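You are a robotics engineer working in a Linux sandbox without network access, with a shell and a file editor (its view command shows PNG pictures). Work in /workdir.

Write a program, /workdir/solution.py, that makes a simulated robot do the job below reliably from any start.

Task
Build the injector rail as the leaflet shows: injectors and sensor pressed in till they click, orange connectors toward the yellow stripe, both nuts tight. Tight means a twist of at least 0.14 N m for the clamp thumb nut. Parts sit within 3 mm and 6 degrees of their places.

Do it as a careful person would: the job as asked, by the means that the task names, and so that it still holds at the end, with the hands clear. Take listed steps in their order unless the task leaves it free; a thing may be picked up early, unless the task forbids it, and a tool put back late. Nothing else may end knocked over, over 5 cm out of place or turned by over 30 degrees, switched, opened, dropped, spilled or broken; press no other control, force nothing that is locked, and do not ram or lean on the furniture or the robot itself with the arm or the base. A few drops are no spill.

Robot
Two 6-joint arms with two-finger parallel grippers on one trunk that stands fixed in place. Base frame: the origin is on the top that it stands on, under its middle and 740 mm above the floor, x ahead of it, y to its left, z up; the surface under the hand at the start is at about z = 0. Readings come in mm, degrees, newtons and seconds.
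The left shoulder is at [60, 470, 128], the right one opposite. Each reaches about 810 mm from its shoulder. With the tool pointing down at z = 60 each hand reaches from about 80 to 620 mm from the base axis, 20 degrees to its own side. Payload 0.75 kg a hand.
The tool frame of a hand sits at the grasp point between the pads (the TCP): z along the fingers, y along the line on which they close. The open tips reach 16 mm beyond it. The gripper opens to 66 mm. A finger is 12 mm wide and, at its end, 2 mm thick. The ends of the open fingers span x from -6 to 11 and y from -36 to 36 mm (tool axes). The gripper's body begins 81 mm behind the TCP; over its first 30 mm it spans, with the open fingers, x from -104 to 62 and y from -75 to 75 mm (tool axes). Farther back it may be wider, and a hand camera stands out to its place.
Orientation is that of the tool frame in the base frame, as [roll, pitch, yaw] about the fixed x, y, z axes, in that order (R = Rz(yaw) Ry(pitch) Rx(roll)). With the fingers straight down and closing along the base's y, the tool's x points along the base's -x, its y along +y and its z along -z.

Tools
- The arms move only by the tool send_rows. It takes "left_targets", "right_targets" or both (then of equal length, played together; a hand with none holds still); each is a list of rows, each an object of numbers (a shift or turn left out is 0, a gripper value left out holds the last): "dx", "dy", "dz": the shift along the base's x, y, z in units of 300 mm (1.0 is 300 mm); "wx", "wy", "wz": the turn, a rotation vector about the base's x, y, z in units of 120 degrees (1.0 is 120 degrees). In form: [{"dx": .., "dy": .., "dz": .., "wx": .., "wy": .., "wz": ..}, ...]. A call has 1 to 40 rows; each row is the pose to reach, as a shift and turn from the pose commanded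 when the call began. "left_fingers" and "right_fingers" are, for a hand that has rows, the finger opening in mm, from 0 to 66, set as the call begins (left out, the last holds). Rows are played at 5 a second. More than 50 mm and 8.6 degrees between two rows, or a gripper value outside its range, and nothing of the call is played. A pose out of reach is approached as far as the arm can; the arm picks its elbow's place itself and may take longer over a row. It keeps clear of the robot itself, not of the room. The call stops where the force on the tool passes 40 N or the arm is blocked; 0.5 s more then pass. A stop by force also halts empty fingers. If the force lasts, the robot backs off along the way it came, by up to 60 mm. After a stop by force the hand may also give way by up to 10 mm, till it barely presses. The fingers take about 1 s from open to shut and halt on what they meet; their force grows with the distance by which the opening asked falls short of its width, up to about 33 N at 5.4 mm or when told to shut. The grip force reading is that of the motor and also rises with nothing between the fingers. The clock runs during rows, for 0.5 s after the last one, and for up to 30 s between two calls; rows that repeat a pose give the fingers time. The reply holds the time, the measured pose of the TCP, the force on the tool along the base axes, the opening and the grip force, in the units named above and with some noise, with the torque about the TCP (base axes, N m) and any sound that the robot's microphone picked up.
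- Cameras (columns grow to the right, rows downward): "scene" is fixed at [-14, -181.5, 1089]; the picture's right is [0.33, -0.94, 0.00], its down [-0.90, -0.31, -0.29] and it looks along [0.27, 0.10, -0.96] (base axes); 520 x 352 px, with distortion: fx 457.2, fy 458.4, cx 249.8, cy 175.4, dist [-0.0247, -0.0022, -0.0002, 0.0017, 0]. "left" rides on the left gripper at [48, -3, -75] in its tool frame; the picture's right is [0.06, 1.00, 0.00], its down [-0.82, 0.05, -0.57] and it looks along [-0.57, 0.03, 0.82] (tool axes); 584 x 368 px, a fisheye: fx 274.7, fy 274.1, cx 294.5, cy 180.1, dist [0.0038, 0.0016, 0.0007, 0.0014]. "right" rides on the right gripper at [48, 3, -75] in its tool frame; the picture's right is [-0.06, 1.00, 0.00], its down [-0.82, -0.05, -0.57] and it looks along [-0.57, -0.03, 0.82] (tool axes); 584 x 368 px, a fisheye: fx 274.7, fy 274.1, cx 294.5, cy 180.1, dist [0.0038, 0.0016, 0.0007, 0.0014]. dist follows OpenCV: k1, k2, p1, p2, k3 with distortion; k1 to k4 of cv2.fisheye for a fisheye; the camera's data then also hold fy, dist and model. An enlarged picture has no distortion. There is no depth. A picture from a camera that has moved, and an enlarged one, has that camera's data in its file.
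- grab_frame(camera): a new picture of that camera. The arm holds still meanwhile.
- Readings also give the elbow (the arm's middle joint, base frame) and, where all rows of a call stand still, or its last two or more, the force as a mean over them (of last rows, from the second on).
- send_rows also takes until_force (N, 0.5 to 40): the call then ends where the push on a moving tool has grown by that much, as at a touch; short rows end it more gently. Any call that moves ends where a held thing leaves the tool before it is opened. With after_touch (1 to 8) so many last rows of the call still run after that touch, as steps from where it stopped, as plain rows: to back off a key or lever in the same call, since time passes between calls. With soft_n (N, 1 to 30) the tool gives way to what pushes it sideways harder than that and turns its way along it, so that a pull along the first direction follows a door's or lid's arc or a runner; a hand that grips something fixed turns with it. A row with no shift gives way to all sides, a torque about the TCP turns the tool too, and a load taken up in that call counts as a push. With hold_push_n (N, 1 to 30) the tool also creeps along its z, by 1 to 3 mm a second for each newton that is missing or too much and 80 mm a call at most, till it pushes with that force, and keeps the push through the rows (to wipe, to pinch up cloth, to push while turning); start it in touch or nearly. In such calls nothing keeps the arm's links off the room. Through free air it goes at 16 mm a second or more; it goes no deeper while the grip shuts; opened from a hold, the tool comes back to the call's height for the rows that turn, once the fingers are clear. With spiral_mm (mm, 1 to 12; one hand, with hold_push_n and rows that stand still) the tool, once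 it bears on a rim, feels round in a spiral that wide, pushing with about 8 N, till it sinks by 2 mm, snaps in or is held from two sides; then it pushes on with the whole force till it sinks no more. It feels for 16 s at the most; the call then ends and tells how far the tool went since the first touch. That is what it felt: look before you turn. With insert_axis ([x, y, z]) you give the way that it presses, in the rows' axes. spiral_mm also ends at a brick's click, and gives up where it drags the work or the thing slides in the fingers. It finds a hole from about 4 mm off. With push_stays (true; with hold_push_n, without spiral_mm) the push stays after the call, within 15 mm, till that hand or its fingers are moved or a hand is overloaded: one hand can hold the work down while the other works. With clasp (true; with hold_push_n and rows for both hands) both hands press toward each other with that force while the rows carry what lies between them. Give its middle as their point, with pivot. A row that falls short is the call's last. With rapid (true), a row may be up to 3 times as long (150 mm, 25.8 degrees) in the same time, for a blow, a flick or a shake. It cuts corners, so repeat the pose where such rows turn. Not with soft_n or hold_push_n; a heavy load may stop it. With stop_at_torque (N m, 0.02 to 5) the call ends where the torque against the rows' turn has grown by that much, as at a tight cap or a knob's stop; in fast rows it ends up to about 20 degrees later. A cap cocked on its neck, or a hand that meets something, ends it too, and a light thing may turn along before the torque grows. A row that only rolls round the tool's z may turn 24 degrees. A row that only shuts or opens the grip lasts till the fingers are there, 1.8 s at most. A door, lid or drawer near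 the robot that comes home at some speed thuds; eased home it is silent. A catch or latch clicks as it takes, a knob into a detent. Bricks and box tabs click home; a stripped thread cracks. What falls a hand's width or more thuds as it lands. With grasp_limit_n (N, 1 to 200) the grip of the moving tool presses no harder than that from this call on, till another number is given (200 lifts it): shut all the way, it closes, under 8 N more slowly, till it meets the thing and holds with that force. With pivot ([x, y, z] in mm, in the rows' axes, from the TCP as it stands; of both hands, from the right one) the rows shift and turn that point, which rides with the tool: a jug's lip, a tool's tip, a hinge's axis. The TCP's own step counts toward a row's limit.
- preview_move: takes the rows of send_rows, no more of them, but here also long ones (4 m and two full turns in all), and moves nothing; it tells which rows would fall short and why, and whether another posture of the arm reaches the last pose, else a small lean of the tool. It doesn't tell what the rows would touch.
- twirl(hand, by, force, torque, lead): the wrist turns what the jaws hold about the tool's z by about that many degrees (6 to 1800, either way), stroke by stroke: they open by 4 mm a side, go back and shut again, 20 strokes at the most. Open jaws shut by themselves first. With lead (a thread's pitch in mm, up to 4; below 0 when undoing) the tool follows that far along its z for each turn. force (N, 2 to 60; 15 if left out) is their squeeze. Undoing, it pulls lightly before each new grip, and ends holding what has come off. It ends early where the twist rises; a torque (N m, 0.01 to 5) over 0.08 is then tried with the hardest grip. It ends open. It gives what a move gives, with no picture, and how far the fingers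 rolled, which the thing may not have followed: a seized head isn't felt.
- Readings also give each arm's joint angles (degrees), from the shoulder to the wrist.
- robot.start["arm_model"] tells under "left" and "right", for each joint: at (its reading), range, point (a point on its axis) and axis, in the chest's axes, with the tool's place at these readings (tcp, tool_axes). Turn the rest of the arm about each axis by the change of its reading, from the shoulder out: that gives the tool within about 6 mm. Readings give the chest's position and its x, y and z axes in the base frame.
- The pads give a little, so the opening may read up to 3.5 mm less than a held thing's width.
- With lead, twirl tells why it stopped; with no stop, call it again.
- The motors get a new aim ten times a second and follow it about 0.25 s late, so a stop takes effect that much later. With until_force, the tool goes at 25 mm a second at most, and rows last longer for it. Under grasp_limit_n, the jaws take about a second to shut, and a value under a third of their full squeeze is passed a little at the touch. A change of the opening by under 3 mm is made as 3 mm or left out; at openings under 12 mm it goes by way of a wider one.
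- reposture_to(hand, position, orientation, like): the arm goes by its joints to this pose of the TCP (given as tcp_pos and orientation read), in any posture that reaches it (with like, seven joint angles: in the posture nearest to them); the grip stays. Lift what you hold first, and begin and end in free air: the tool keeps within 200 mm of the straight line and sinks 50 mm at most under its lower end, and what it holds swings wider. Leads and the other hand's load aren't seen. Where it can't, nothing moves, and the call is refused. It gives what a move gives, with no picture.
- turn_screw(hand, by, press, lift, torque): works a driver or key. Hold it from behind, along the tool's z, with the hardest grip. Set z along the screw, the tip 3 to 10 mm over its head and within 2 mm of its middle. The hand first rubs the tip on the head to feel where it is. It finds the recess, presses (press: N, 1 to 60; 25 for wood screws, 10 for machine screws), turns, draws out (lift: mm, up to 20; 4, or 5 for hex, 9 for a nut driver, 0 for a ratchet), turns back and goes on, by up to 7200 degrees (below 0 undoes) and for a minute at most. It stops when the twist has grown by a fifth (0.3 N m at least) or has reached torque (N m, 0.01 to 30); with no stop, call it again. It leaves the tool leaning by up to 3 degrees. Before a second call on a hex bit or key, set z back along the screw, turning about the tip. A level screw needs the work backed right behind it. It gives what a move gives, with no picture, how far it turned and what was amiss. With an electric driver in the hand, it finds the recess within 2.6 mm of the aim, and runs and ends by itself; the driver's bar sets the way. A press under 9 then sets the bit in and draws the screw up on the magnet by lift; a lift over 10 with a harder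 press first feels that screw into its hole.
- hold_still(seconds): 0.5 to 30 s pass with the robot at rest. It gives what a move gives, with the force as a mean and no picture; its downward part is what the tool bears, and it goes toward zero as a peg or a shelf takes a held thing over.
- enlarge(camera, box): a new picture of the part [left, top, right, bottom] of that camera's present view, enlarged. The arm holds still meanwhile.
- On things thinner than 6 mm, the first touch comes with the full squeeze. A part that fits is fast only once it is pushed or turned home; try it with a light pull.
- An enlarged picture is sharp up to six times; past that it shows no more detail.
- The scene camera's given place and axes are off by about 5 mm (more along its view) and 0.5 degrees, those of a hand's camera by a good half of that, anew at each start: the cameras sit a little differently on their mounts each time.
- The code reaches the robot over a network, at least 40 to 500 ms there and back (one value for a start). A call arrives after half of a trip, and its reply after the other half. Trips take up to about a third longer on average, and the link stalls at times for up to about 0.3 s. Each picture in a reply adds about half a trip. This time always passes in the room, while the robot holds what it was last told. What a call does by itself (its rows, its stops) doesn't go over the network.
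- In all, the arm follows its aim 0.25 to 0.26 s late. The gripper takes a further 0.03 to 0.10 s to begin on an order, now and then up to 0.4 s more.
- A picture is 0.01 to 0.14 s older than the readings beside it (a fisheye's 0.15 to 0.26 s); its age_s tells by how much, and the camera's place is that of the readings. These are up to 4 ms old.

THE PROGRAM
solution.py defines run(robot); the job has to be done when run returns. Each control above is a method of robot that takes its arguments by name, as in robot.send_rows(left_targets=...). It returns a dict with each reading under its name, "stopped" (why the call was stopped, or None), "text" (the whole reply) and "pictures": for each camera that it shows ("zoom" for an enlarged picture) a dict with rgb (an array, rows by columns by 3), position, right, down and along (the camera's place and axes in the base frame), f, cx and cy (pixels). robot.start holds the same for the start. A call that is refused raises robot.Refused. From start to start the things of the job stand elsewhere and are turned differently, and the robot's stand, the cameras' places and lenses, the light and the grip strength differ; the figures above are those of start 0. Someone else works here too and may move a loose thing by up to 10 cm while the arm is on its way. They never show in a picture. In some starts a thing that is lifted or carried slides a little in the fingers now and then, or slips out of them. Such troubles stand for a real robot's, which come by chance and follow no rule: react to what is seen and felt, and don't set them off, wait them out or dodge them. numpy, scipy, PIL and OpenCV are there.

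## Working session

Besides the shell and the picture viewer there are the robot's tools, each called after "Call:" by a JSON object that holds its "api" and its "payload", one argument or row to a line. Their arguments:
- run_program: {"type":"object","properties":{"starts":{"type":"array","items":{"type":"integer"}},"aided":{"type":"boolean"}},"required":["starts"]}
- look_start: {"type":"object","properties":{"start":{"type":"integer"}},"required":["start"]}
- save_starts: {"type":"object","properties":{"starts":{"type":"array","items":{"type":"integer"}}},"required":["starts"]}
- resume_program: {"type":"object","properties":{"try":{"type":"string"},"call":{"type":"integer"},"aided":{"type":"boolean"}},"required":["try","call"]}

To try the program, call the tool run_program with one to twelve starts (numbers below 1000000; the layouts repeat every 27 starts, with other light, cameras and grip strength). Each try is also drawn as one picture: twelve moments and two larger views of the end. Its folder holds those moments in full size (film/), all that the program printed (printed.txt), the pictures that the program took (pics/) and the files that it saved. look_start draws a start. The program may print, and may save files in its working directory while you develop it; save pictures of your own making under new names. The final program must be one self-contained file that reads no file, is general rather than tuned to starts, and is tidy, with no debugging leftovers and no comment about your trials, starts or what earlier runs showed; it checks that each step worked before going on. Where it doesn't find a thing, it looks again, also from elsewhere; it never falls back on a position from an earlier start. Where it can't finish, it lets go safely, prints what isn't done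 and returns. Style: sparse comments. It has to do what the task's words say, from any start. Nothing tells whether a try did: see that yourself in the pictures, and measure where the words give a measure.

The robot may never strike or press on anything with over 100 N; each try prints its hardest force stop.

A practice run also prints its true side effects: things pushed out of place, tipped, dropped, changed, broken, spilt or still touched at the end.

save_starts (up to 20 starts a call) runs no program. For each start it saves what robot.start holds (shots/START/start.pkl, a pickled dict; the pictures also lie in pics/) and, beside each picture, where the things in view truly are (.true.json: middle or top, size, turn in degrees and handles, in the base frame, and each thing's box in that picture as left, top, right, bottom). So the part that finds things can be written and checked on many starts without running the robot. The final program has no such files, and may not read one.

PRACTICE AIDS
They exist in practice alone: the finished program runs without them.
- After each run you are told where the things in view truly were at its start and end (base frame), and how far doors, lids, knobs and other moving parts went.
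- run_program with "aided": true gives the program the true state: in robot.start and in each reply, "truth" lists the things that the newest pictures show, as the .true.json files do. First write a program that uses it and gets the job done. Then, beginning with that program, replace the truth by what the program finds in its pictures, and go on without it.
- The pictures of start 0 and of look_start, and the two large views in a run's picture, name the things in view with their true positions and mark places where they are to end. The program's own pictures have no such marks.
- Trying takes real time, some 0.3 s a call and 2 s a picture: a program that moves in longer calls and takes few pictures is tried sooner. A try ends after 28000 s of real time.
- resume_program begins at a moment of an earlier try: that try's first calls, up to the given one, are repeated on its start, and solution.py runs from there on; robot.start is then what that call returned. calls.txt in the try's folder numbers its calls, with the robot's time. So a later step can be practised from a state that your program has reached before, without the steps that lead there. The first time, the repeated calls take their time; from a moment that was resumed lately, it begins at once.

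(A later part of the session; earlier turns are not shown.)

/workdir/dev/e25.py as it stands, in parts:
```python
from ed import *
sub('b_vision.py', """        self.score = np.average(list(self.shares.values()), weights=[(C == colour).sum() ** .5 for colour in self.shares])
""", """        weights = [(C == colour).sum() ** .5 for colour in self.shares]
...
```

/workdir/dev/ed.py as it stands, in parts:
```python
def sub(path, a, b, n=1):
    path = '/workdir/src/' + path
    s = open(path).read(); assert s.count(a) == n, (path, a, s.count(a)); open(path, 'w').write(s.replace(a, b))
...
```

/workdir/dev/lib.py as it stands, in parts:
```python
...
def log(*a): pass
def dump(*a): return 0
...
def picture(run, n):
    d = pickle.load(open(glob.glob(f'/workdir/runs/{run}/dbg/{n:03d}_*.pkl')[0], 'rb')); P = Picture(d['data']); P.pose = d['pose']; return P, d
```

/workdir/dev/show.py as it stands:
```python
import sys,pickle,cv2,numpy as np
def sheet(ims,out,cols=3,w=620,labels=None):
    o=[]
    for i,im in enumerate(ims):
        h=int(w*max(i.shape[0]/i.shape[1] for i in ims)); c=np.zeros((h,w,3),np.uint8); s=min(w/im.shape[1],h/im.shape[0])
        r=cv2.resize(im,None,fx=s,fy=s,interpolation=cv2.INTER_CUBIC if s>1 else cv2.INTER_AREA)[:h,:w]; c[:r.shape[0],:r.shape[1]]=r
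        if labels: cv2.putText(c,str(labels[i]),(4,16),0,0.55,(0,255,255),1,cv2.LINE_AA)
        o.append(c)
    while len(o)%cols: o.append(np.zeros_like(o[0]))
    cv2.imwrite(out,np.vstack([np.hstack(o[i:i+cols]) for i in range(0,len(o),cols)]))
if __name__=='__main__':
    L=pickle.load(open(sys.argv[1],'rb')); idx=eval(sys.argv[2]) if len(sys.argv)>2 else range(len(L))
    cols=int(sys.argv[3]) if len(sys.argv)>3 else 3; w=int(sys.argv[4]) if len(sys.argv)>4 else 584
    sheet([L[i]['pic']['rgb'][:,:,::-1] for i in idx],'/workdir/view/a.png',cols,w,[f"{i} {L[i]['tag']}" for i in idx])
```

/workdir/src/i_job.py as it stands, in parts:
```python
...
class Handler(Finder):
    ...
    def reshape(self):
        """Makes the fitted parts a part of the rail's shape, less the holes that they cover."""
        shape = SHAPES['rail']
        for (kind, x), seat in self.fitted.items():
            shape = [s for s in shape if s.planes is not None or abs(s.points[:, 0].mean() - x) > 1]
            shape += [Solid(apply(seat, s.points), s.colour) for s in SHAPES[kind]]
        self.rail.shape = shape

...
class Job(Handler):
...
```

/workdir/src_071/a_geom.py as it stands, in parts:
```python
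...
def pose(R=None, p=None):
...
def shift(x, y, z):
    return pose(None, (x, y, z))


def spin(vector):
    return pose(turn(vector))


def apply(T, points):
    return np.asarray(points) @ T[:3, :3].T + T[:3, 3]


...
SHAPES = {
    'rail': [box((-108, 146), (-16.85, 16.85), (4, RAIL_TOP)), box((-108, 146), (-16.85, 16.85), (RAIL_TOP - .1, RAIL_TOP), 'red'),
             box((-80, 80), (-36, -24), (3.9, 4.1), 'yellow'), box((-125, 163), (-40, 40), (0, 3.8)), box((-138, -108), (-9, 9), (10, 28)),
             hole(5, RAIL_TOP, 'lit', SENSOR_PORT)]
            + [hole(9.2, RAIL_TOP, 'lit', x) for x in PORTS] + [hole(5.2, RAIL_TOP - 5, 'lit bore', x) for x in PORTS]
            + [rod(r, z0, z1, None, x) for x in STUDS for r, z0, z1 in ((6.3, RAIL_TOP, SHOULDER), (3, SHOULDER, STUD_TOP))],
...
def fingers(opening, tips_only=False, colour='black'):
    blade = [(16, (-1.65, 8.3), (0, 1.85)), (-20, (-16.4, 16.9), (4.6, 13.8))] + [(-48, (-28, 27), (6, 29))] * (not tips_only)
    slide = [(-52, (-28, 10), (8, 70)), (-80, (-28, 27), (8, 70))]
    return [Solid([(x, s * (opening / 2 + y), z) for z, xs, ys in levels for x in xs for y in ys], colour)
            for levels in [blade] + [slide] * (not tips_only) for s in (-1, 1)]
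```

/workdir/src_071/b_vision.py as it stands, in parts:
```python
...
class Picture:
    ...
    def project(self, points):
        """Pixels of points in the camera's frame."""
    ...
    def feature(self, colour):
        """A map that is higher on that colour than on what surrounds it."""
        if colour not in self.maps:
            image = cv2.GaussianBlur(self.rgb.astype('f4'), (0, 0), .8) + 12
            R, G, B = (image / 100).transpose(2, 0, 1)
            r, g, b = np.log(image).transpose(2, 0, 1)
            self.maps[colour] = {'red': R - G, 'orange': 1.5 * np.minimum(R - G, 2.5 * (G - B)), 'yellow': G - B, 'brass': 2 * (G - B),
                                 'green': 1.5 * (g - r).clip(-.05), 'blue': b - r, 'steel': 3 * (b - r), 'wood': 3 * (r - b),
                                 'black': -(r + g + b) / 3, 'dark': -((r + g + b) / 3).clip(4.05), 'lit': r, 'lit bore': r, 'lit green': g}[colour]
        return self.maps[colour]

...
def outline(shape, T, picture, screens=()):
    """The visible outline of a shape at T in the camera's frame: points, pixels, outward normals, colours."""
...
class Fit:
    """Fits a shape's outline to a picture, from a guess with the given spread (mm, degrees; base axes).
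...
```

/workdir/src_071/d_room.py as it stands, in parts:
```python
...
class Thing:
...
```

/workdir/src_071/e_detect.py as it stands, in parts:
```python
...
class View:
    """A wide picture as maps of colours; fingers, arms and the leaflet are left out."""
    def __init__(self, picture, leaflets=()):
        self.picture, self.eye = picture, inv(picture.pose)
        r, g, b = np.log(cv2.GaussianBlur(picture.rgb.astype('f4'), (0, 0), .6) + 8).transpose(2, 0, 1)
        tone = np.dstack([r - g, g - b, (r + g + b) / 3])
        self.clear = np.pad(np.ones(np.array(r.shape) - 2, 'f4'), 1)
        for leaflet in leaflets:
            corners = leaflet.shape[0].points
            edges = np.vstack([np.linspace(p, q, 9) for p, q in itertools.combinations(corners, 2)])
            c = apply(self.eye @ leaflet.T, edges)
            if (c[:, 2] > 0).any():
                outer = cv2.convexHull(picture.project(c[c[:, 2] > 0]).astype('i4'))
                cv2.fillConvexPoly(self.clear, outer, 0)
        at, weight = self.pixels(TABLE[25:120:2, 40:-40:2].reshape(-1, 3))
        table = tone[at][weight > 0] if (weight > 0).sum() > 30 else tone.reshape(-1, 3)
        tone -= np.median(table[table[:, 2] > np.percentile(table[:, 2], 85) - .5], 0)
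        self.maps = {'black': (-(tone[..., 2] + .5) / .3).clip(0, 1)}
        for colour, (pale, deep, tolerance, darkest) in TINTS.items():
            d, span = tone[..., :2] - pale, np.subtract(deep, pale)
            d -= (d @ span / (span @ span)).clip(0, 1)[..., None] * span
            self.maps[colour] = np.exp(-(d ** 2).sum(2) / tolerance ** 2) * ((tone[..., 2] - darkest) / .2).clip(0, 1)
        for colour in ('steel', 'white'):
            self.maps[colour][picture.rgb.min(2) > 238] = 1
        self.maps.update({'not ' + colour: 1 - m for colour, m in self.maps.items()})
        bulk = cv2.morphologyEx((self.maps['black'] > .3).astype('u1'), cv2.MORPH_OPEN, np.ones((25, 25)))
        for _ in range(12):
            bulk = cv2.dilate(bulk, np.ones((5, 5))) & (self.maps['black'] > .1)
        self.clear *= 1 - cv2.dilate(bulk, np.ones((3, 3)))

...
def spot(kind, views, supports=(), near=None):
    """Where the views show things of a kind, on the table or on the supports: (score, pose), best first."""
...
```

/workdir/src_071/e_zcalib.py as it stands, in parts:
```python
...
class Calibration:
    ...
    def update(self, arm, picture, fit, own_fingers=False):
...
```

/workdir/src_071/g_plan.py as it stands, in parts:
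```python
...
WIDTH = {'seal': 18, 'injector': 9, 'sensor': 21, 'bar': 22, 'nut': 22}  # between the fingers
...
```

View /workdir/view/a.png

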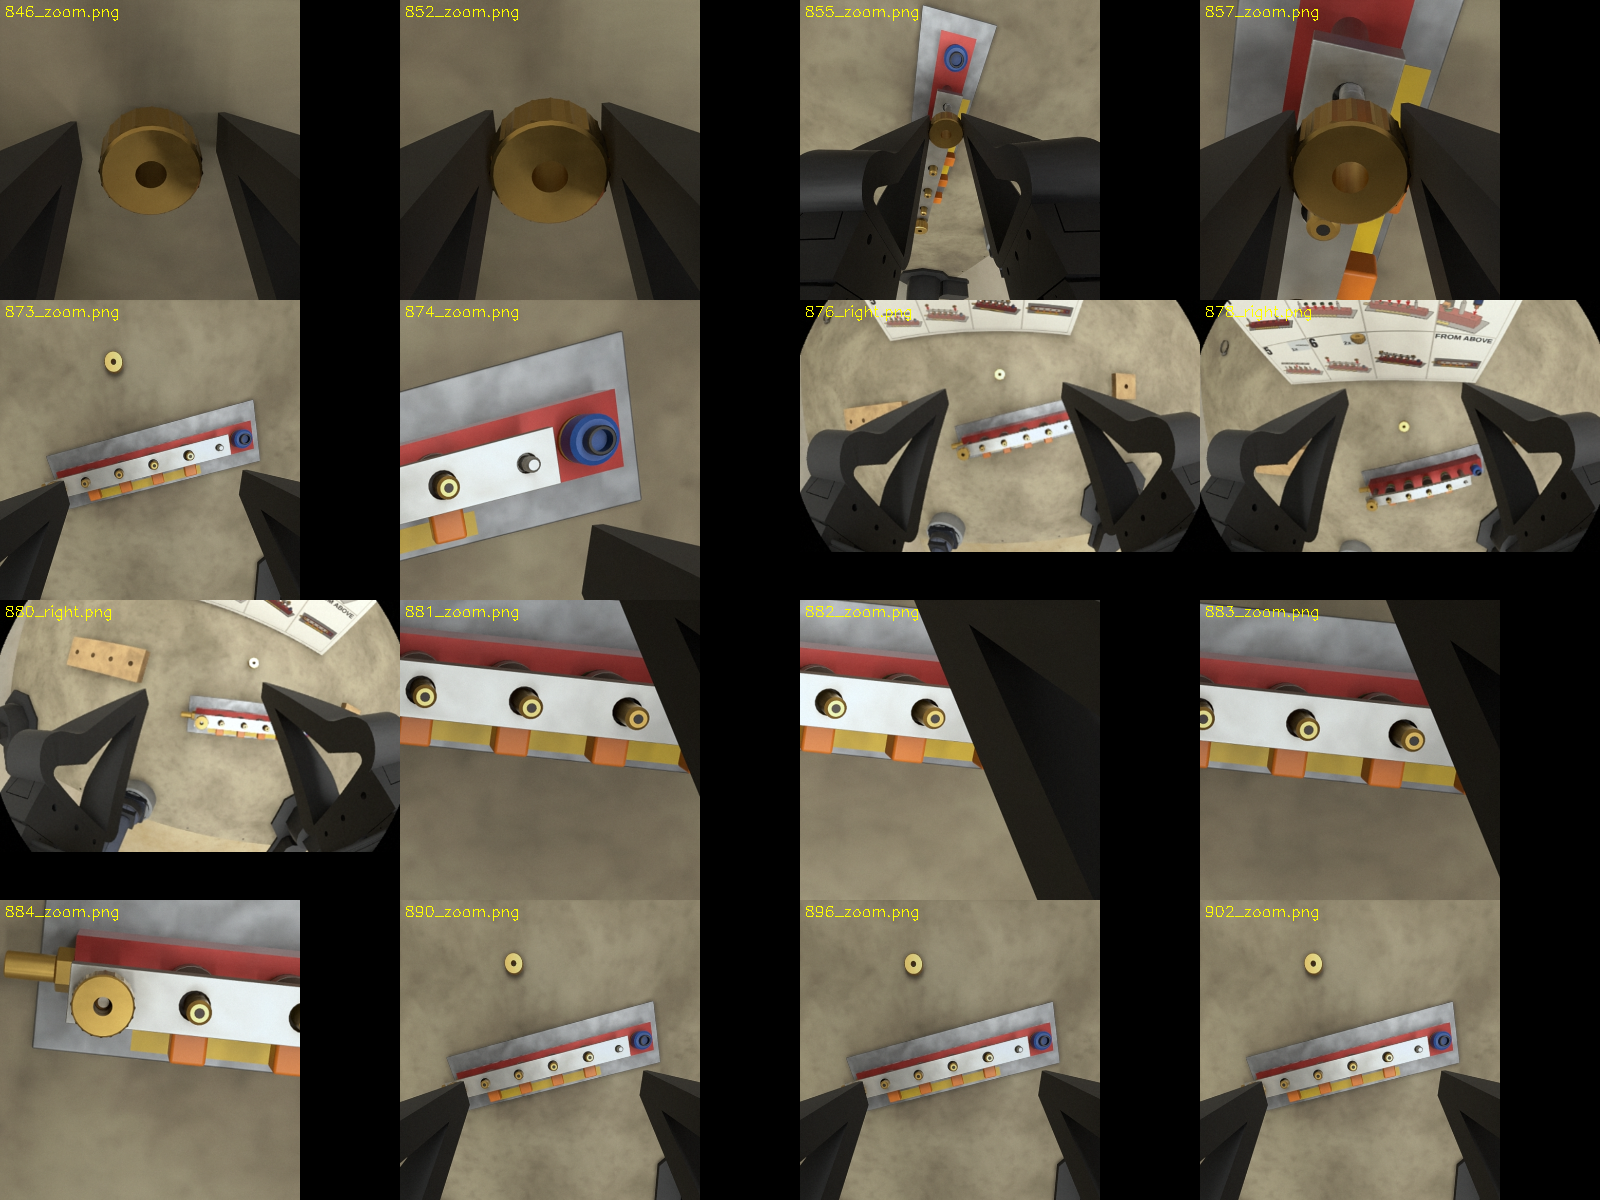

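```bash
cd /workdir/dev; cat > t52.py <<'EOF'
from lib import *
def load(run,name):
    d=json.load(open(f'/workdir/runs/{run}/pics/{name}.json')); d['rgb']=cv2.imread(f'/workdir/runs/{run}/pics/{name}.png')[:,:,::-1].copy(); return Picture(d)
if __name__=='__main__':
    J = Job(types.SimpleNamespace(start=pickle.load(open('/workdir/shots/9/start.pkl', 'rb')))); R=J.arms[1]
    ims=[]
    for name in ('852_zoom','857_zoom'):
        P=load('071_start117',name)
        # the camera's own axes are unknown for a zoom: search the nut in the picture's frame
        best=None
        for tilt in (20,30,40):
            T=P.pose@shift(0,-2,92)@spin(X*(180-tilt))@shift(0,0,-8)
            T[:3,:3]=np.eye(3); T[:3,3]=apply(P.pose,(0,0,92))-8*Z
            f=Fit(SHAPES['nut'],T,P,(),8,(6,6,6,3,3,.1))
            if best is None or f.score>best.score: best=f
        print(name,best.score,best.count,best.shares,apply(inv(P.pose),best.T[:3,3]),P.rgb.shape,P.f)
        im=np.ascontiguousarray(P.rgb[:,:,::-1])
        for x,y in outline(SHAPES['nut'],inv(P.pose)@best.T,P)[1]: cv2.circle(im,(int(x),int(y)),1,(0,255,255),-1)
        g=P.feature('brass'); g=cv2.cvtColor(((g-g.min())/np.ptp(g)*255).astype('u1'),cv2.COLOR_GRAY2BGR)
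        ims.append(cv2.resize(np.hstack([im,g]),(1000,500)))
    cv2.imwrite('/workdir/view/a.png',np.vstack(ims))
    for name in ('876_right','878_right','880_right','873_zoom'):
        P=load('071_start117',name); u=P.project(apply(inv(P.pose),(388,-169,16)))[0].astype(int)
        w=P.rgb[u[1]-20:u[1]+20,u[0]-20:u[0]+20].reshape(-1,3); print(name,u,w[np.argsort(-w.sum(1))[[5,20,40,60]]].tolist(),np.median(w,0))
        if 'right' in name: print([(round(s,2),T[:3,3].round()) for s,T in spot('nut',[View(P)])[:4]])
EOF
python3 t52.py
```

```text
852_zoom 0.33860602998540185 206 {np.str_('brass'): np.float64(0.4970414201183432), np.str_('lit'): np.float64(0.0)} [  1.63 -12.25 107.15] (584, 584, 3) 1009.6
857_zoom 0.3856391061843683 207 {np.str_('brass'): np.float64(0.5529411764705883), np.str_('lit'): np.float64(0.02702702702702703)} [  1.78 -12.3  107.26] (584, 584, 3) 1014.5
876_right [294 103] [[242, 252, 235], [241, 248, 229], [241, 246, 222], [237, 245, 216]] [169. 159. 131.]
[(np.float64(1.01), array([211., -76.,   0.])), (np.float64(0.57), array([ 511., -253.,    0.])), (np.float64(0.52), array([ 226., -126.,    0.]))]
878_right [299 183] [[239, 242, 173], [238, 239, 170], [240, 237, 160], [236, 235, 157]] [159. 150. 123.]
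[(np.float64(0.99), array([183., -78.,   0.])), (np.float64(0.83), array([233., -63.,   0.])), (np.float64(0.78), array([577., -77.,   0.])), (np.float64(0.59), array([ 201., -128.,    0.]))]
880_right [375  89] [[255, 255, 255], [255, 255, 254], [252, 255, 255], [255, 255, 250]] [192. 181. 151.]
[(np.float64(0.83), array([238., -62.,   0.])), (np.float64(0.6), array([ 233., -203.,    0.])), (np.float64(0.58), array([ 248., -248.,    0.])), (np.float64(0.58), array([ 232., -156.,    0.]))]
873_zoom [231 102] [[226, 221, 151], [224, 216, 144], [222, 213, 143], [219, 215, 141]] [141. 133. 108.]
```

View /workdir/view/a.png

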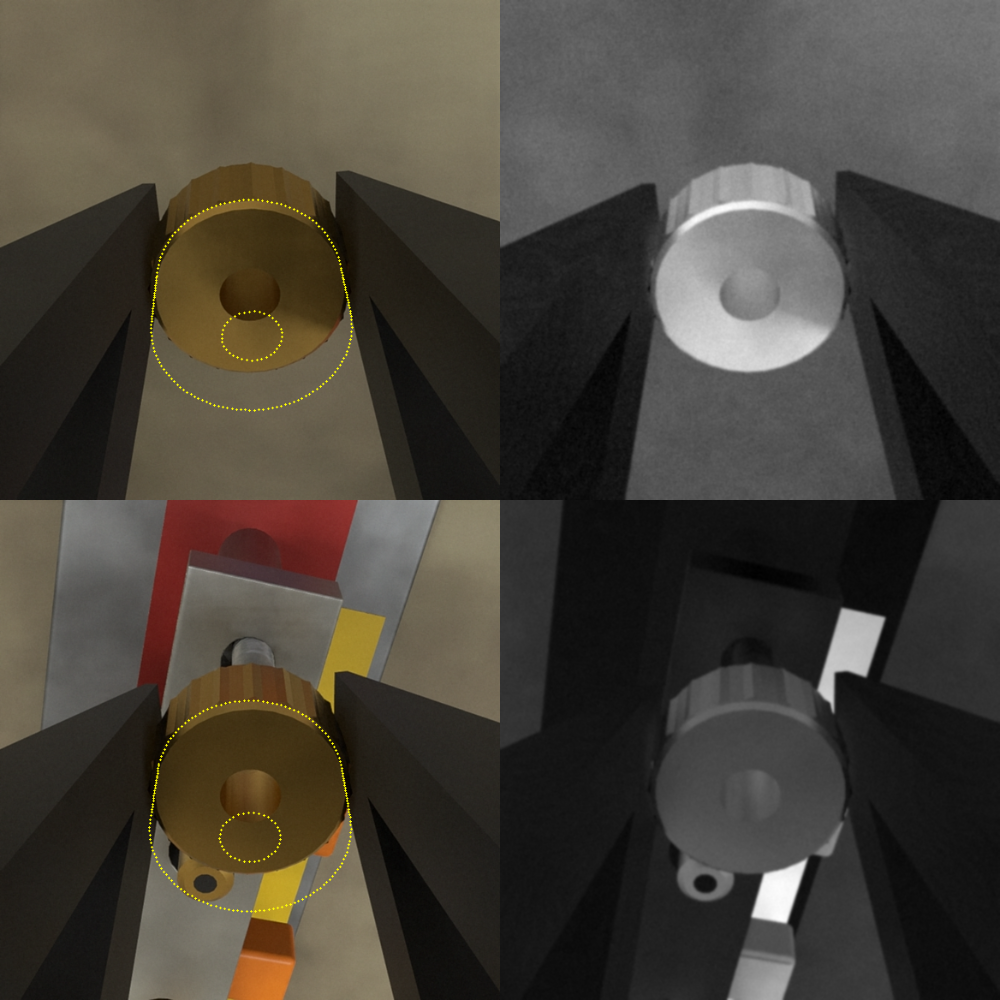

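```bash
cd /workdir/dev; cat > t53.py <<'EOF'
from t52 import *
J = Job(types.SimpleNamespace(start=pickle.load(open('/workdir/shots/9/start.pkl', 'rb')))); R=J.arms[1]
ims=[];C=None
for name in ('852_zoom','857_zoom'):
    P=load('071_start117',name)
    if C is None:
        T=pose(None,apply(P.pose,(1.6,-12,107))); T=shift(*P.pose[:3,1]*-8)@T
        f=Fit(SHAPES['nut'],T,P,(),3,(6,6,6,3,3,.1)); C=inv(P.pose)@f.T
    for sp in ((1,.3,.5,.15,.15,.2),(4,.3,4,.15,6,.2)):
        f=Fit(SHAPES['nut'],P.pose@C,P,(),3,sp)
        print(name,f.score,f.count,f.shares,apply(inv(P.pose),f.T[:3,3]))
    im=np.ascontiguousarray(P.rgb[:,:,::-1])
    for x,y in outline(SHAPES['nut'],inv(P.pose)@f.T,P)[1]: cv2.circle(im,(int(x),int(y)),1,(0,255,255),-1)
    ims.append(im)
cv2.imwrite('/workdir/view/a.png',np.hstack(ims))
EOF
python3 t53.py; cd ..; grep -h " hold " runs/06[67]*/out.txt | awk '{k=""; for(i=1;i<=NF;i++) if($i ~ /^(brass|lit|green|orange|blue|steel|black)$/) k=k $i; if(k=="litbrass"||k=="brasslit") print $3, $(NF-3),$(NF-2),$(NF-1),$NF}' | sort -n | head -40 | tr '\n' ';'
```

```text
852_zoom 0.7209347578098494 200 {np.str_('brass'): np.float64(0.7073170731707317), np.str_('lit'): np.float64(0.75)} [  1.47 -16.68 109.39]
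852_zoom 0.7297970605114974 200 {np.str_('brass'): np.float64(0.7073170731707317), np.str_('lit'): np.float64(0.7777777777777778)} [  1.46 -16.7  109.37]
857_zoom 0.38115965204436425 201 {np.str_('brass'): np.float64(0.44242424242424244), np.str_('lit'): np.float64(0.25)} [  1.58 -16.63 109.22]
857_zoom 0.3978045450359593 200 {np.str_('brass'): np.float64(0.5060975609756098), np.str_('lit'): np.float64(0.16666666666666666)} [  1.86 -16.52 109.5 ]
0.56 lit 0.1 brass 0.8;0.57 lit 0.2 brass 0.8;0.58 lit 0.2 brass 0.8;0.58 lit 0.7 brass 0.5;0.59 lit 0.1 brass 0.9;0.60 brass 0.8 lit 0.3;0.62 brass 0.6 lit 0.7;0.62 brass 0.9 lit 0.2;0.63 brass 0.6 lit 0.7;0.63 lit 0.6 brass 0.7;0.64 brass 0.6 lit 0.6;0.64 brass 0.8 lit 0.3;0.64 lit 0.2 brass 0.9;0.64 lit 0.3 brass 0.8;0.64 lit 0.8 brass 0.6;0.65 brass 0.9 lit 0.2;0.66 brass 0.8 lit 0.5;0.67 lit 0.2 brass 0.9;0.67 lit 0.8 brass 0.6;0.69 lit 0.5 brass 0.8;0.69 lit 0.8 brass 0.7;0.70 brass 0.8 lit 0.4;0.70 lit 0.6 brass 0.7;0.71 lit 0.4 brass 0.9;0.73 brass 1.0 lit 0.4;0.74 brass 0.8 lit 0.6;0.74 lit 1.0 brass 0.6;0.76 brass 0.6 lit 1.0;0.76 lit 1.0 brass 0.6;0.77 brass 0.6 lit 1.0;0.77 brass 0.7 lit 1.0;0.77 lit 0.6 brass 0.9;0.77 lit 0.7 brass 0.8;0.77 lit 1.0 brass 0.7;0.78 brass 0.7 lit 0.9;0.78 lit 0.4 brass 1.0;0.78 lit 0.6 brass 0.9;0.78 lit 0.8 brass 0.8;0.79 lit 0.8 brass 0.8;0.80 brass 0.7 lit 1.0;
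```

View /workdir/view/a.png

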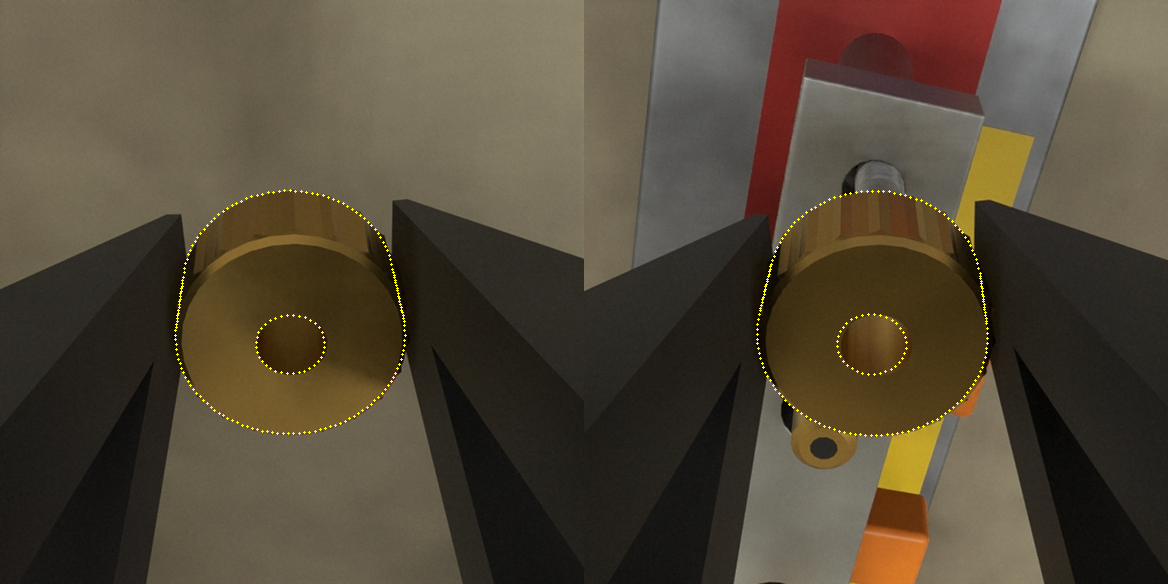

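```bash
cd /workdir; for tag in "set nut" "nut" "set injector" "injector" "set sensor" "sensor" "set seal" "seal" "bar" "set bar" "hold"; do echo "== $tag"; grep -hE "#[0-9]+ $tag [0-9]" runs/06[67]*/out.txt runs/057*/out.txt | sed -E "s/.*$tag ([0-9.]+) .*/\1/" | sort -n | awk '{a[NR]=$1} END {printf "n=%d:", NR; for(i=1;i<=25&&i<=NR;i++) printf " %s", a[i]; print " ... p10", a[int(NR/10)+1], "med", a[int(NR/2)]}'; done
```

```text
== set nut
n=655: 0.02 0.02 0.04 0.08 0.10 0.12 0.24 0.57 0.64 0.67 0.67 0.69 0.71 0.72 0.73 0.73 0.74 0.74 0.75 0.75 0.76 0.76 0.77 0.78 0.78 ... p10 0.84 med 0.91
== nut
n=377: 0.00 0.00 0.00 0.00 0.00 0.02 0.04 0.04 0.04 0.04 0.05 0.06 0.06 0.07 0.07 0.07 0.07 0.07 0.08 0.09 0.09 0.10 0.10 0.10 0.10 ... p10 0.13 med 0.86
== set injector
n=423: 0.11 0.17 0.18 0.20 0.20 0.21 0.22 0.22 0.22 0.22 0.23 0.23 0.23 0.24 0.24 0.24 0.24 0.25 0.26 0.27 0.28 0.70 0.70 0.70 0.71 ... p10 0.75 med 0.89
== injector
n=618: 0.00 0.00 0.03 0.09 0.09 0.11 0.11 0.12 0.13 0.13 0.13 0.13 0.14 0.14 0.15 0.15 0.15 0.16 0.16 0.16 0.17 0.17 0.18 0.18 0.18 ... p10 0.23 med 0.89
== set sensor
n=68: 0.04 0.05 0.83 0.84 0.84 0.84 0.85 0.85 0.85 0.85 0.86 0.86 0.87 0.87 0.87 0.87 0.87 0.87 0.88 0.88 0.88 0.88 0.88 0.88 0.88 ... p10 0.85 med 0.89
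== sensor
n=119: 0.51 0.56 0.58 0.60 0.61 0.61 0.61 0.61 0.62 0.63 0.64 0.64 0.64 0.64 0.65 0.67 0.68 0.68 0.68 0.69 0.69 0.70 0.70 0.72 0.72 ... p10 0.64 med 0.86
== set seal
n=597: 0.27 0.35 0.36 0.37 0.37 0.38 0.38 0.39 0.40 0.41 0.42 0.42 0.42 0.45 0.45 0.45 0.45 0.45 0.46 0.49 0.50 0.51 0.51 0.52 0.52 ... p10 0.78 med 0.98
== seal
n=754: 0.00 0.00 0.00 0.00 0.03 0.05 0.05 0.05 0.07 0.07 0.07 0.08 0.08 0.09 0.10 0.12 0.13 0.13 0.13 0.13 0.13 0.14 0.14 0.14 0.14 ... p10 0.42 med 1.00
== bar
n=117: 0.00 0.02 0.12 0.25 0.38 0.43 0.44 0.55 0.58 0.61 0.64 0.68 0.72 0.72 0.72 0.72 0.72 0.73 0.74 0.74 0.74 0.75 0.76 0.78 0.82 ... p10 0.68 med 0.94
== set bar
n=34: 0.12 0.58 0.60 0.61 0.63 0.67 0.69 0.69 0.69 0.70 0.70 0.70 0.71 0.72 0.74 0.74 0.74 0.75 0.78 0.78 0.78 0.79 0.79 0.80 0.81 ... p10 0.61 med 0.74
== hold
n=991: 0.26 0.38 0.50 0.51 0.51 0.53 0.54 0.54 0.56 0.57 0.57 0.58 0.58 0.58 0.58 0.59 0.59 0.59 0.60 0.61 0.61 0.61 0.62 0.62 0.62 ... p10 0.73 med 0.90
```

```bash
cd /workdir; grep -E "#[0-9]+ set nut 0\.[0-6]" runs/06[67]*/out.txt runs/057*/out.txt | cut -c1-170;  grep -E "#[0-9]+ nut 0\.[3-6]" runs/06[67]*/out.txt runs/057*/out.txt | cut -c1-170; grep -E "#[0-9]+ hold 0\.[0-5]" runs/06[67]*/out.txt runs/057*/out.txt | cut -c1-170; grep -E "#[0-9]+ sensor 0\.(5|6[0-2])" runs/06[67]*/out.txt | cut -c1-170;  grep -E "#[0-9]+ set bar 0\.[0-6]" runs/06[67]*/out.txt runs/057*/out.txt | cut -c1-170
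```

```text
runs/066_start35/out.txt:  #204 set nut 0.24 103 [ 1.07 -0.58 -0.22  0.07 -0.01  0.  ] lit 0.2 brass 0.3
runs/066_start50/out.txt:  #199 set nut 0.64 201 [ 0.33 -0.47 -0.    0.09  0.04  0.  ] lit 1.0 brass 0.5
runs/066_start50/out.txt:  #200 set nut 0.67 201 [ 0.38 -0.56 -0.    0.12  0.02  0.  ] lit 1.0 brass 0.5
runs/066_start50/out.txt:  #202 set nut 0.69 201 [ 0.3  -0.68 -0.    0.06  0.04  0.  ] lit 1.0 brass 0.5
runs/066_start50/out.txt:  #205 set nut 0.67 200 [ 0.07 -0.02 -0.    0.07  0.07  0.  ] lit 0.9 brass 0.5
runs/066_start50/out.txt:  #206 set nut 0.57 201 [ 0.19 -0.66 -0.    0.02  0.02  0.  ] lit 0.7 brass 0.5
runs/057_start26/out.txt:  #223 set nut 0.04 74 [-0.35 -0.22 -0.1   0.02 -0.03 -0.  ] brass 0.0 lit 0.1
runs/057_start26/out.txt:  #224 set nut 0.12 101 [ 0.51 -0.38  0.04  0.01  0.14  0.  ] brass 0.1 lit 0.2
runs/057_start26/out.txt:  #279 set nut 0.02 76 [-0.02  0.02  0.01 -0.01 -0.   -0.  ] brass 0.0 lit 0.1
runs/057_start26/out.txt:  #280 set nut 0.08 104 [ 0.01  0.01 -0.   -0.    0.    0.  ] brass 0.1 lit 0.0
runs/057_start26/out.txt:  #318 set nut 0.02 76 [-0.03  0.09  0.04 -0.02 -0.01 -0.  ] brass 0.0 lit 0.1
runs/057_start26/out.txt:  #319 set nut 0.10 105 [-0.4  -0.3   0.09  0.03 -0.11  0.  ] brass 0.1 lit 0.1
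runs/066_start27/out.txt:  #34 nut 0.44 88 [-3.54  2.33  0.65 20.06 88.55 22.63] lit 0.2 brass 0.6
runs/066_start27/out.txt:  #35 nut 0.37 76 [ -2.55   1.83   2.17 -98.48  42.67 -96.98] lit 0.2 brass 0.5
runs/066_start29/out.txt:  #19 nut 0.38 40 [  8.1    5.99   7.9  -54.14  73.17 -25.84] brass 0.4
runs/066_start33/out.txt:  #28 nut 0.32 67 [  -0.21    2.76    1.49 -101.2    45.85 -104.75] brass 0.4 lit 0.3
runs/066_start35/out.txt:  #206 nut 0.51 78 [ 1.2 -2.9  0.   0.   0.  -0. ] lit 0.8 brass 0.4
runs/066_start35/out.txt:  #207 nut 0.54 106 [   2.87   -2.44    7.94  100.97  -11.17 -128.62] lit 0.5 brass 0.6
runs/066_start37/out.txt:  #24 nut 0.34 48 [-2.03  0.49  0.    0.    0.    0.  ] lit 0.6 brass 0.2
runs/066_start42/out.txt:  #29 nut 0.42 56 [  0.73  -1.82   0.04 -78.13  60.89 -73.39] brass 0.4 lit 0.5
runs/067_start59/out.txt:  #23 nut 0.46 22 [  0.35   0.22   5.68  52.86 -75.25 -35.49] lit 0.2 brass 0.6
runs/067_start63/out.txt:  #46 nut 0.45 96 [  3.28  -1.96   4.65  83.91 -69.99 -55.4 ] lit 0.2 brass 0.6
runs/067_start63/out.txt:  #51 nut 0.39 68 [ -3.81  -3.92   5.22 -97.07  39.44 -84.77] lit 0.5 brass 0.3
runs/067_start63/out.txt:  #52 nut 0.45 88 [ -1.77   2.77   2.34  97.57  53.54 104.99] lit 0.3 brass 0.6
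runs/067_start69/out.txt:  #37 nut 0.60 42 [  4.1    6.25   1.56  82.42 -48.94 -60.07] brass 0.6 lit 0.6
runs/067_start69/out.txt:  #202 nut 0.66 175 [-0.35  0.06  0.09  0.02 -0.03 -0.  ] brass 0.5 lit 1.0
runs/057_start21/out.txt:  #22 nut 0.32 72 [   2.66   -3.75    5.71   42.69 -103.44  106.19] brass 0.5 lit 0.2
runs/057_start26/out.txt:  #234 nut 0.31 154 [-0.    6.94 -1.71 -2.55 -1.02 -0.05] brass 0.5 lit 0.0
runs/057_start26/out.txt:  #236 nut 0.38 37 [  0.39  -0.99   3.36  92.08 -50.76  91.7 ] brass 0.4 lit 0.4
runs/057_start26/out.txt:  #244 nut 0.31 106 [ -1.59   0.71  -0.6   93.31 -53.04 -96.98] brass 0.4 lit 0.1
runs/057_start26/out.txt:  #252 nut 0.68 143 [ 0.78  0.9  -0.48  1.32  2.58 -0.  ] brass 0.8 lit 0.5
runs/057_start26/out.txt:  #253 nut 0.68 180 [ 0.01 -3.5  -1.86 -0.62  0.37  0.  ] brass 0.8 lit 0.5
runs/057_start26/out.txt:  #256 nut 0.62 144 [ 1.72  0.2  -0.32  1.51  1.28 -0.  ] brass 0.7 lit 0.4
runs/057_start26/out.txt:  #270 nut 0.59 72 [ 3.49 -1.24  0.61  2.33  4.18  0.02] brass 0.8 lit 0.2
runs/057_start26/out.txt:  #276 nut 0.52 62 [ 0.41 -2.09  0.   -0.01  0.    0.  ] brass 0.4 lit 0.8
runs/057_start26/out.txt:  #277 nut 0.55 92 [  -0.94    0.15    5.54  -71.28   47.15 -101.78] brass 0.6 lit 0.5
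runs/057_start26/out.txt:  #286 nut 0.66 142 [-0.48  1.2  -0.24 -1.4  -0.7   0.  ] brass 0.7 lit 0.5
runs/057_start26/out.txt:  #287 nut 0.67 184 [ -2.3  -15.78  -1.8   -1.02  -0.22  -0.  ] brass 0.8 lit 0.4
runs/057_start26/out.txt:  #291 nut 0.68 143 [ 1.54  2.12 -0.16  0.58  2.3  -0.  ] brass 0.8 lit 0.5
runs/057_start26/out.txt:  #292 nut 0.68 181 [-2.76 -2.05 -1.88 -0.67  0.22  0.  ] brass 0.8 lit 0.5
runs/057_start26/out.txt:  #298 nut 0.68 144 [ 1.06 -0.7  -0.44  2.53  0.56 -0.  ] brass 0.7 lit 0.5
runs/057_start26/out.txt:  #299 nut 0.35 203 [-9.25  3.16  1.69 -6.17 -4.02 -0.02] brass 0.3 lit 0.5
runs/057_start26/out.txt:  #302 nut 0.63 77 [-0.12  1.93  0.    0.    0.01  0.  ] brass 0.6 lit 0.7
runs/057_start26/out.txt:  #307 nut 0.62 77 [-2.41 -3.69  0.   -0.    0.   -0.  ] brass 0.6 lit 0.7
runs/057_start26/out.txt:  #322 nut 0.57 75 [ 1.17 -2.93  0.   -0.    0.01 -0.  ] brass 0.4 lit 0.9
runs/057_start26/out.txt:  #325 nut 0.30 193 [ -6.09   9.43   5.03   3.15 100.46 -78.68] brass 0.3 lit 0.2
runs/057_start26/out.txt:  #329 nut 0.39 18 [   4.06   -9.     -0.63 -100.16  -18.42   82.6 ] brass 0.4
runs/057_start26/out.txt:  #332 nut 0.65 150 [-0.02 -1.27  0.52  0.14  2.21 -0.  ] brass 0.7 lit 0.5
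runs/057_start5/out.txt:  #23 nut 0.33 34 [ -0.28  -5.26   3.31  48.38 -76.95  24.13] brass 0.2 lit 0.5
runs/057_start6/out.txt:  #35 nut 0.33 19 [-1.7  -7.41 10.03 22.2  94.87 67.07] brass 0.2 lit 0.7
runs/057_start6/out.txt:  #40 nut 0.36 66 [  2.81  -1.29   1.41   5.76  91.21 -30.03] brass 0.1 lit 0.7
runs/066_start30/out.txt:  #203 hold 0.58 166 [ 0.04 -0.12  0.21 -0.    0.   -0.  ] lit 0.7 brass 0.5
runs/066_start42/out.txt:  #134 hold 0.53 161 [ 0.41 -0.35 -2.34 12.69 -0.69  0.54] green 0.9 lit green 0.0
runs/066_start50/out.txt:  #114 hold 0.59 101 [ 0.1  -0.19 -0.12 -0.   -0.01 -0.  ] orange 0.5 black 0.8 brass 0.1
runs/066_start50/out.txt:  #193 hold 0.59 141 [ 0.05 -0.09 -0.24  0.   -0.    0.  ] lit 0.1 brass 0.9
runs/066_start53/out.txt:  #147 hold 0.26 113 [-0.2  -0.54  0.07 -0.    0.   -0.01] black 0.4 brass 0.2 orange 0.0
runs/067_start63/out.txt:  #217 hold 0.58 159 [ 0.03 -0.01  0.05 -0.    0.   -0.  ] lit 0.2 brass 0.8
runs/067_start65/out.txt:  #181 hold 0.56 163 [ 0.   -0.03 -0.06 -0.01 -0.01  0.  ] lit 0.1 brass 0.8
runs/067_start67/out.txt:  #275 hold 0.57 153 [-0.02 -0.01 -0.05 -0.    0.   -0.  ] lit 0.2 brass 0.8
runs/057_start14/out.txt:  #225 hold 0.59 163 [ 0.   -0.12  0.33 -0.    0.    0.  ] brass 0.8 lit 0.3
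runs/057_start16/out.txt:  #193 hold 0.51 191 [-0.   -0.03 -0.1   0.01 -0.01  0.04] lit 0.5 steel 0.5
runs/057_start21/out.txt:  #214 hold 0.57 166 [ 0.06 -0.03  0.1   0.    0.   -0.  ] brass 0.8 lit 0.1
runs/057_start25/out.txt:  #192 hold 0.54 197 [ 0.04  0.32  0.24 -0.01  0.01  0.04] black 0.4 brass 0.4 blue 0.8
runs/057_start26/out.txt:  #118 hold 0.50 47 [-0.17 -0.12  0.22 -0.    0.    0.  ] brass 0.7 black 0.3
runs/057_start26/out.txt:  #120 hold 0.38 48 [ 0.02  0.04  0.01  0.    0.   -0.  ] brass 0.5 black 0.3
runs/057_start26/out.txt:  #218 hold 0.54 166 [-0.01 -0.08  0.07 -0.   -0.   -0.  ] brass 0.8 lit 0.1
runs/057_start7/out.txt:  #172 hold 0.58 192 [ 0.04 -0.02 -0.05 -0.01 -0.    0.02] lit 0.7 steel 0.5
runs/057_start7/out.txt:  #179 hold 0.51 158 [-0.04  0.    0.04  0.    0.    0.  ] lit 0.0 brass 0.8
runs/057_start7/out.txt:  #198 hold 0.58 128 [-0.28  1.43 -0.05 -0.01  0.01  0.  ] lit 0.3 brass 0.7
runs/066_start40/out.txt:  #183 sensor 0.61 212 [ 0.03 -0.05 -0.52 -0.03 -0.19 -0.31] brass 0.6 blue 0.7 black 0.5
runs/067_start61/out.txt:  #151 sensor 0.61 216 [ 0.29 -0.98 -0.76 -0.6  -0.1  -0.01] blue 0.8 black 0.6 brass 0.3
runs/067_start65/out.txt:  #156 sensor 0.61 223 [-0.39 -0.09 -0.61  0.04  0.02  0.06] blue 0.8 black 0.6 brass 0.3
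runs/067_start66/out.txt:  #157 sensor 0.61 225 [ 0.38 -1.19 -0.58 -0.57  0.04 -0.17] brass 0.4 blue 0.8 black 0.5
runs/066_start27/out.txt:  #190 set bar 0.63 208 [-0.67  0.45 -0.32  0.04 -0.01  0.04] lit 0.6 steel 0.6
runs/066_start29/out.txt:  #181 set bar 0.69 206 [-0.45 -0.08  0.7   0.39  0.05 -0.01] lit 0.6 steel 0.8
runs/066_start30/out.txt:  #175 set bar 0.60 197 [-0.53 -0.33  1.22  0.08 -0.01  0.06] steel 0.7 lit 0.5
runs/066_start51/out.txt:  #185 set bar 0.69 201 [-0.48 -0.48  0.45  0.07 -0.   -0.08] lit 0.6 steel 0.8
runs/067_start61/out.txt:  #173 set bar 0.67 217 [-0.14 -0.34 -2.81  0.51 -0.06 -0.03] lit 0.6 steel 0.7
runs/067_start65/out.txt:  #175 set bar 0.69 199 [-0.44 -0.26  1.12  0.42  0.25  0.02] lit 0.6 steel 0.7
runs/067_start71/out.txt:  #230 set bar 0.58 201 [-0.72 -0.24  2.18 -0.8  -0.08 -0.31] steel 0.8 lit 0.3
runs/067_start74/out.txt:  #198 set bar 0.12 212 [-0.48 -0.07 -0.01 -0.09  0.01  0.  ] lit 0.1 steel 0.1
runs/067_start74/out.txt:  #217 set bar 0.61 208 [ 0.37 -1.18 -0.95 -0.04 -0.    0.02] lit 0.6 steel 0.7
```

```bash
cd /workdir/dev; cat > t54.py <<'EOF'
from lib import *
import re
from t52 import load
cases=[]
for run in sorted(glob.glob('/workdir/runs/06[67]_start*')):
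    name=os.path.basename(run)
    for l in open(run+'/out.txt'):
        m=re.match(r'  #(\d+) (hold|nut|set nut|sensor|set sensor|injector|set injector) ([\d.]+) (\d+)',l)
        if not m: continue
        tag=m[2]; kind=tag.split()[-1]
        if tag=='hold':
            kind='injector' if 'orange' in l or ('black' in l and 'blue' not in l) else 'sensor' if 'blue' in l else 'nut' if 'brass' in l else None
        if kind and not (tag=='set nut' and len(cases)%4) and not (kind=='injector' and len(cases)%3): cases.append((name,int(m[1]),tag,kind,float(m[3])))
        elif kind: cases.append(None)
cases=[c for c in cases if c]
pickle.dump(cases,open('/tmp/cases.pkl','wb')); print(len(cases))
old=Picture.feature; oldedges=Picture.edges
def variant(v):
    def feature(self,colour):
        if colour=='brass' and colour not in self.maps and v:
            image = cv2.GaussianBlur(self.rgb.astype('f4'), (0, 0), .8) + 12
            R, G, B = (image / 100).transpose(2, 0, 1); r, g, b = np.log(image).transpose(2, 0, 1)
            self.maps[colour]={1:2*(g-b),2:3.2*(G-B)/(G+.6),3:2*(G-B)+(g-b),4:1.5*(r-b)}[v]
        return old(self,colour)
    Picture.feature=feature
res=[]
for name,n,tag,kind,s in cases:
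    P,d=picture(name,n); T=d['items'][0]; row=[]
    scr=[(fingers(WIDTH[kind]-1 if tag=='hold' else 31),d['screens'][0])]
    for v in range(5):
        variant(v); P.maps={}
        f=Fit(SHAPES[kind],T,P,scr,2,(1,1,.5,.3,.3,.3),slack=.35 if 'set' in tag else .25)
        row.append((getattr(f,'shares',{}).get('brass',np.nan),norm(f.T[:3,3]-T[:3,3])))
    res.append((name,n,tag,kind,s,row))
pickle.dump(res,open('/tmp/res.pkl','wb'))
for key in sorted({(r[2],r[3]) for r in res}):
    for good in (True,False):
        A=np.array([r[5] for r in res if (r[2],r[3])==key and ((r[4]>.5) if good else (r[4]<.47))])
        if len(A): print(key,'pos' if good else 'neg',len(A),*['| %s d%.2f'%(np.nanpercentile(A[:,v,0],[2,10,50] if good else [50,90,100]).round(2),np.percentile(A[:,v,1],90)) for v in range(5)])
EOF
time python3 t54.py
```

```text
918
('hold', 'injector') pos 66 | [0.36 0.68 0.83] d0.19 | [0.5  0.61 0.8 ] d0.25 | [0.35 0.64 0.88] d0.24 | [0.53 0.68 0.86] d0.21 | [0.52 0.58 0.75] d0.26
('hold', 'injector') neg 1 | [0.18 0.18 0.18] d0.29 | [0.34 0.34 0.34] d1.05 | [0.34 0.34 0.34] d0.88 | [0.34 0.34 0.34] d0.86 | [0.28 0.28 0.28] d0.95
('hold', 'nut') pos 105 | [0.52 0.63 0.72] d0.13 | [0.79 0.83 0.92] d0.48 | [0.59 0.71 0.81] d0.25 | [0.66 0.79 0.87] d0.33 | [0.7  0.83 0.9 ] d0.38
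('hold', 'sensor') pos 64 | [0.39 0.6  0.74] d0.27 | [0.53 0.61 0.82] d0.46 | [0.55 0.66 0.81] d0.30 | [0.46 0.62 0.82] d0.39 | [0.01 0.07 0.73] d0.36
('injector', 'injector') pos 118 | [0.48 0.83 0.96] d0.41 | [0.36 0.42 0.62] d0.45 | [0.55 0.76 0.88] d0.41 | [0.53 0.68 0.85] d0.43 | [0.32 0.47 0.67] d0.43
('injector', 'injector') neg 22 | [0.28 0.46 1.  ] d0.18 | [0.25 0.38 1.  ] d0.33 | [0.21 0.37 1.  ] d0.19 | [0.27 0.5  1.  ] d0.29 | [0.23 0.38 1.  ] d0.34
('nut', 'nut') pos 167 | [0.4  0.69 0.82] d0.56 | [0.55 0.82 0.9 ] d0.49 | [0.56 0.8  0.89] d0.47 | [0.58 0.83 0.89] d0.57 | [0.57 0.81 0.89] d0.48
('nut', 'nut') neg 35 | [0.17 0.49 0.59] d0.20 | [0.21 0.45 0.59] d0.28 | [0.17 0.41 0.59] d0.19 | [0.22 0.48 0.59] d0.23 | [0.18 0.43 0.59] d0.26
('sensor', 'sensor') pos 81 | [0.42 0.58 0.81] d0.48 | [0.56 0.64 0.88] d0.50 | [0.57 0.65 0.89] d0.54 | [0.49 0.62 0.87] d0.54 | [0.6  0.69 0.88] d0.58
('set injector', 'injector') pos 93 | [0.28 0.3  0.93] d0.22 | [0.55 0.64 0.97] d0.21 | [0.36 0.39 0.98] d0.18 | [0.46 0.49 0.98] d0.22 | [0.58 0.66 0.9 ] d0.17
('set injector', 'injector') neg 5 | [0.04 0.11 0.12] d0.50 | [0.17 0.19 0.2 ] d0.51 | [0.04 0.13 0.14] d0.52 | [0.06 0.15 0.16] d0.57 | [0.04 0.19 0.2 ] d0.39
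('set nut', 'nut') pos 113 | [0.78 0.81 0.87] d1.35 | [0.91 0.94 0.97] d1.25 | [0.88 0.91 0.96] d1.20 | [0.88 0.91 0.96] d1.40 | [0.88 0.94 0.97] d1.16
('set sensor', 'sensor') pos 46 | [0.47 0.55 0.65] d0.24 | [0.68 0.69 0.73] d0.21 | [0.67 0.69 0.74] d0.21 | [0.69 0.7  0.74] d0.23 | [0.4  0.46 0.58] d0.23
('set sensor', 'sensor') neg 2 | [0. 0. 0.] d0.26 | [0.03 0.05 0.06] d0.42 | [0.03 0.05 0.06] d0.38 | [0.11 0.19 0.21] d0.53 | [0.08 0.14 0.15] d0.44
real	4m20.657s
user	4m2.187s
sys	0m16.950s
```

```bash
cd /workdir/dev; python3 - <<'EOF'
from ed import *
sub('b_vision.py', "'brass': 2 * (G - B),", "'brass': 2 * (G - B) + g - b,")
sub('e_detect.py', """        self.maps.update({'not ' + colour: 1 - m for colour, m in self.maps.items()})
""", """        self.maps.update({'not ' + colour: 1 - m for colour, m in self.maps.items()})
        glint = cv2.morphologyEx(tone[..., 2], cv2.MORPH_TOPHAT, np.ones((21, 21))) > .18
        self.maps['brass'][glint & (picture.rgb[..., :2].min(2) > 222)] = 1
""")
EOF
cat > t55.py <<'EOF'
from t52 import *
for name in ('876_right','878_right','880_right'):
    P=load('071_start117',name)
    leaflet=Thing('leaflet', shift(584,-124,0)@spin(Z*-94)@shift(0,-96.5,0))
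    print([(round(float(s),2),T[:3,3].round()) for s,T in spot('nut',[View(P,[leaflet])]) if s>.5])
EOF
python3 t55.py; python3 t53.py; ls t*.py | tr '\n' ' '; grep -l "spot(" t*.py
```

```text
[(1.01, array([ 260., -236.,    0.])), (1.01, array([ 380., -164.,    0.])), (1.01, array([211., -76.,   0.])), (0.71, array([536., 116.,   0.])), (0.52, array([ 228., -115.,    0.]))]
[(1.01, array([ 238., -237.,    0.])), (1.01, array([ 384., -166.,    0.])), (0.99, array([183., -78.,   0.])), (0.84, array([233., -64.,   0.])), (0.59, array([ 201., -128.,    0.]))]
[(1.01, array([ 253., -158.,    0.])), (1.01, array([ 383., -161.,    0.])), (0.62, array([ 301., -170.,    0.]))]
852_zoom 0.8371957265704516 200 {np.str_('lit'): np.float64(0.75), np.str_('brass'): np.float64(0.8780487804878049)} [  1.55 -16.67 109.37]
852_zoom 0.8413479040261874 200 {np.str_('lit'): np.float64(0.75), np.str_('brass'): np.float64(0.8841463414634146)} [  1.55 -16.67 109.36]
857_zoom 0.5210074302031796 200 {np.str_('lit'): np.float64(0.3055555555555556), np.str_('brass'): np.float64(0.6219512195121951)} [  1.51 -16.74 109.74]
857_zoom 0.5210074302031796 200 {np.str_('lit'): np.float64(0.3055555555555556), np.str_('brass'): np.float64(0.6219512195121951)} [  1.53 -16.82 110.11]
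t1.py t10.py t11.py t12.py t13.py t14.py t15.py t2.py t20.py t21.py t22.py t23.py t24.py t25.py t26.py t27.py t28.py t29.py t3.py t30.py t31.py t32.py t33.py t34.py t35.py t36.py t37.py t38.py t39.py t4.py t40.py t41.py t42.py t43.py t44.py t45.py t46.py t47.py t48.py t49.py t5.py t50.py t51.py t52.py t53.py t54.py t55.py t6.py t7.py t8.py t9.py top.py top2.py t52.py
t55.py
```

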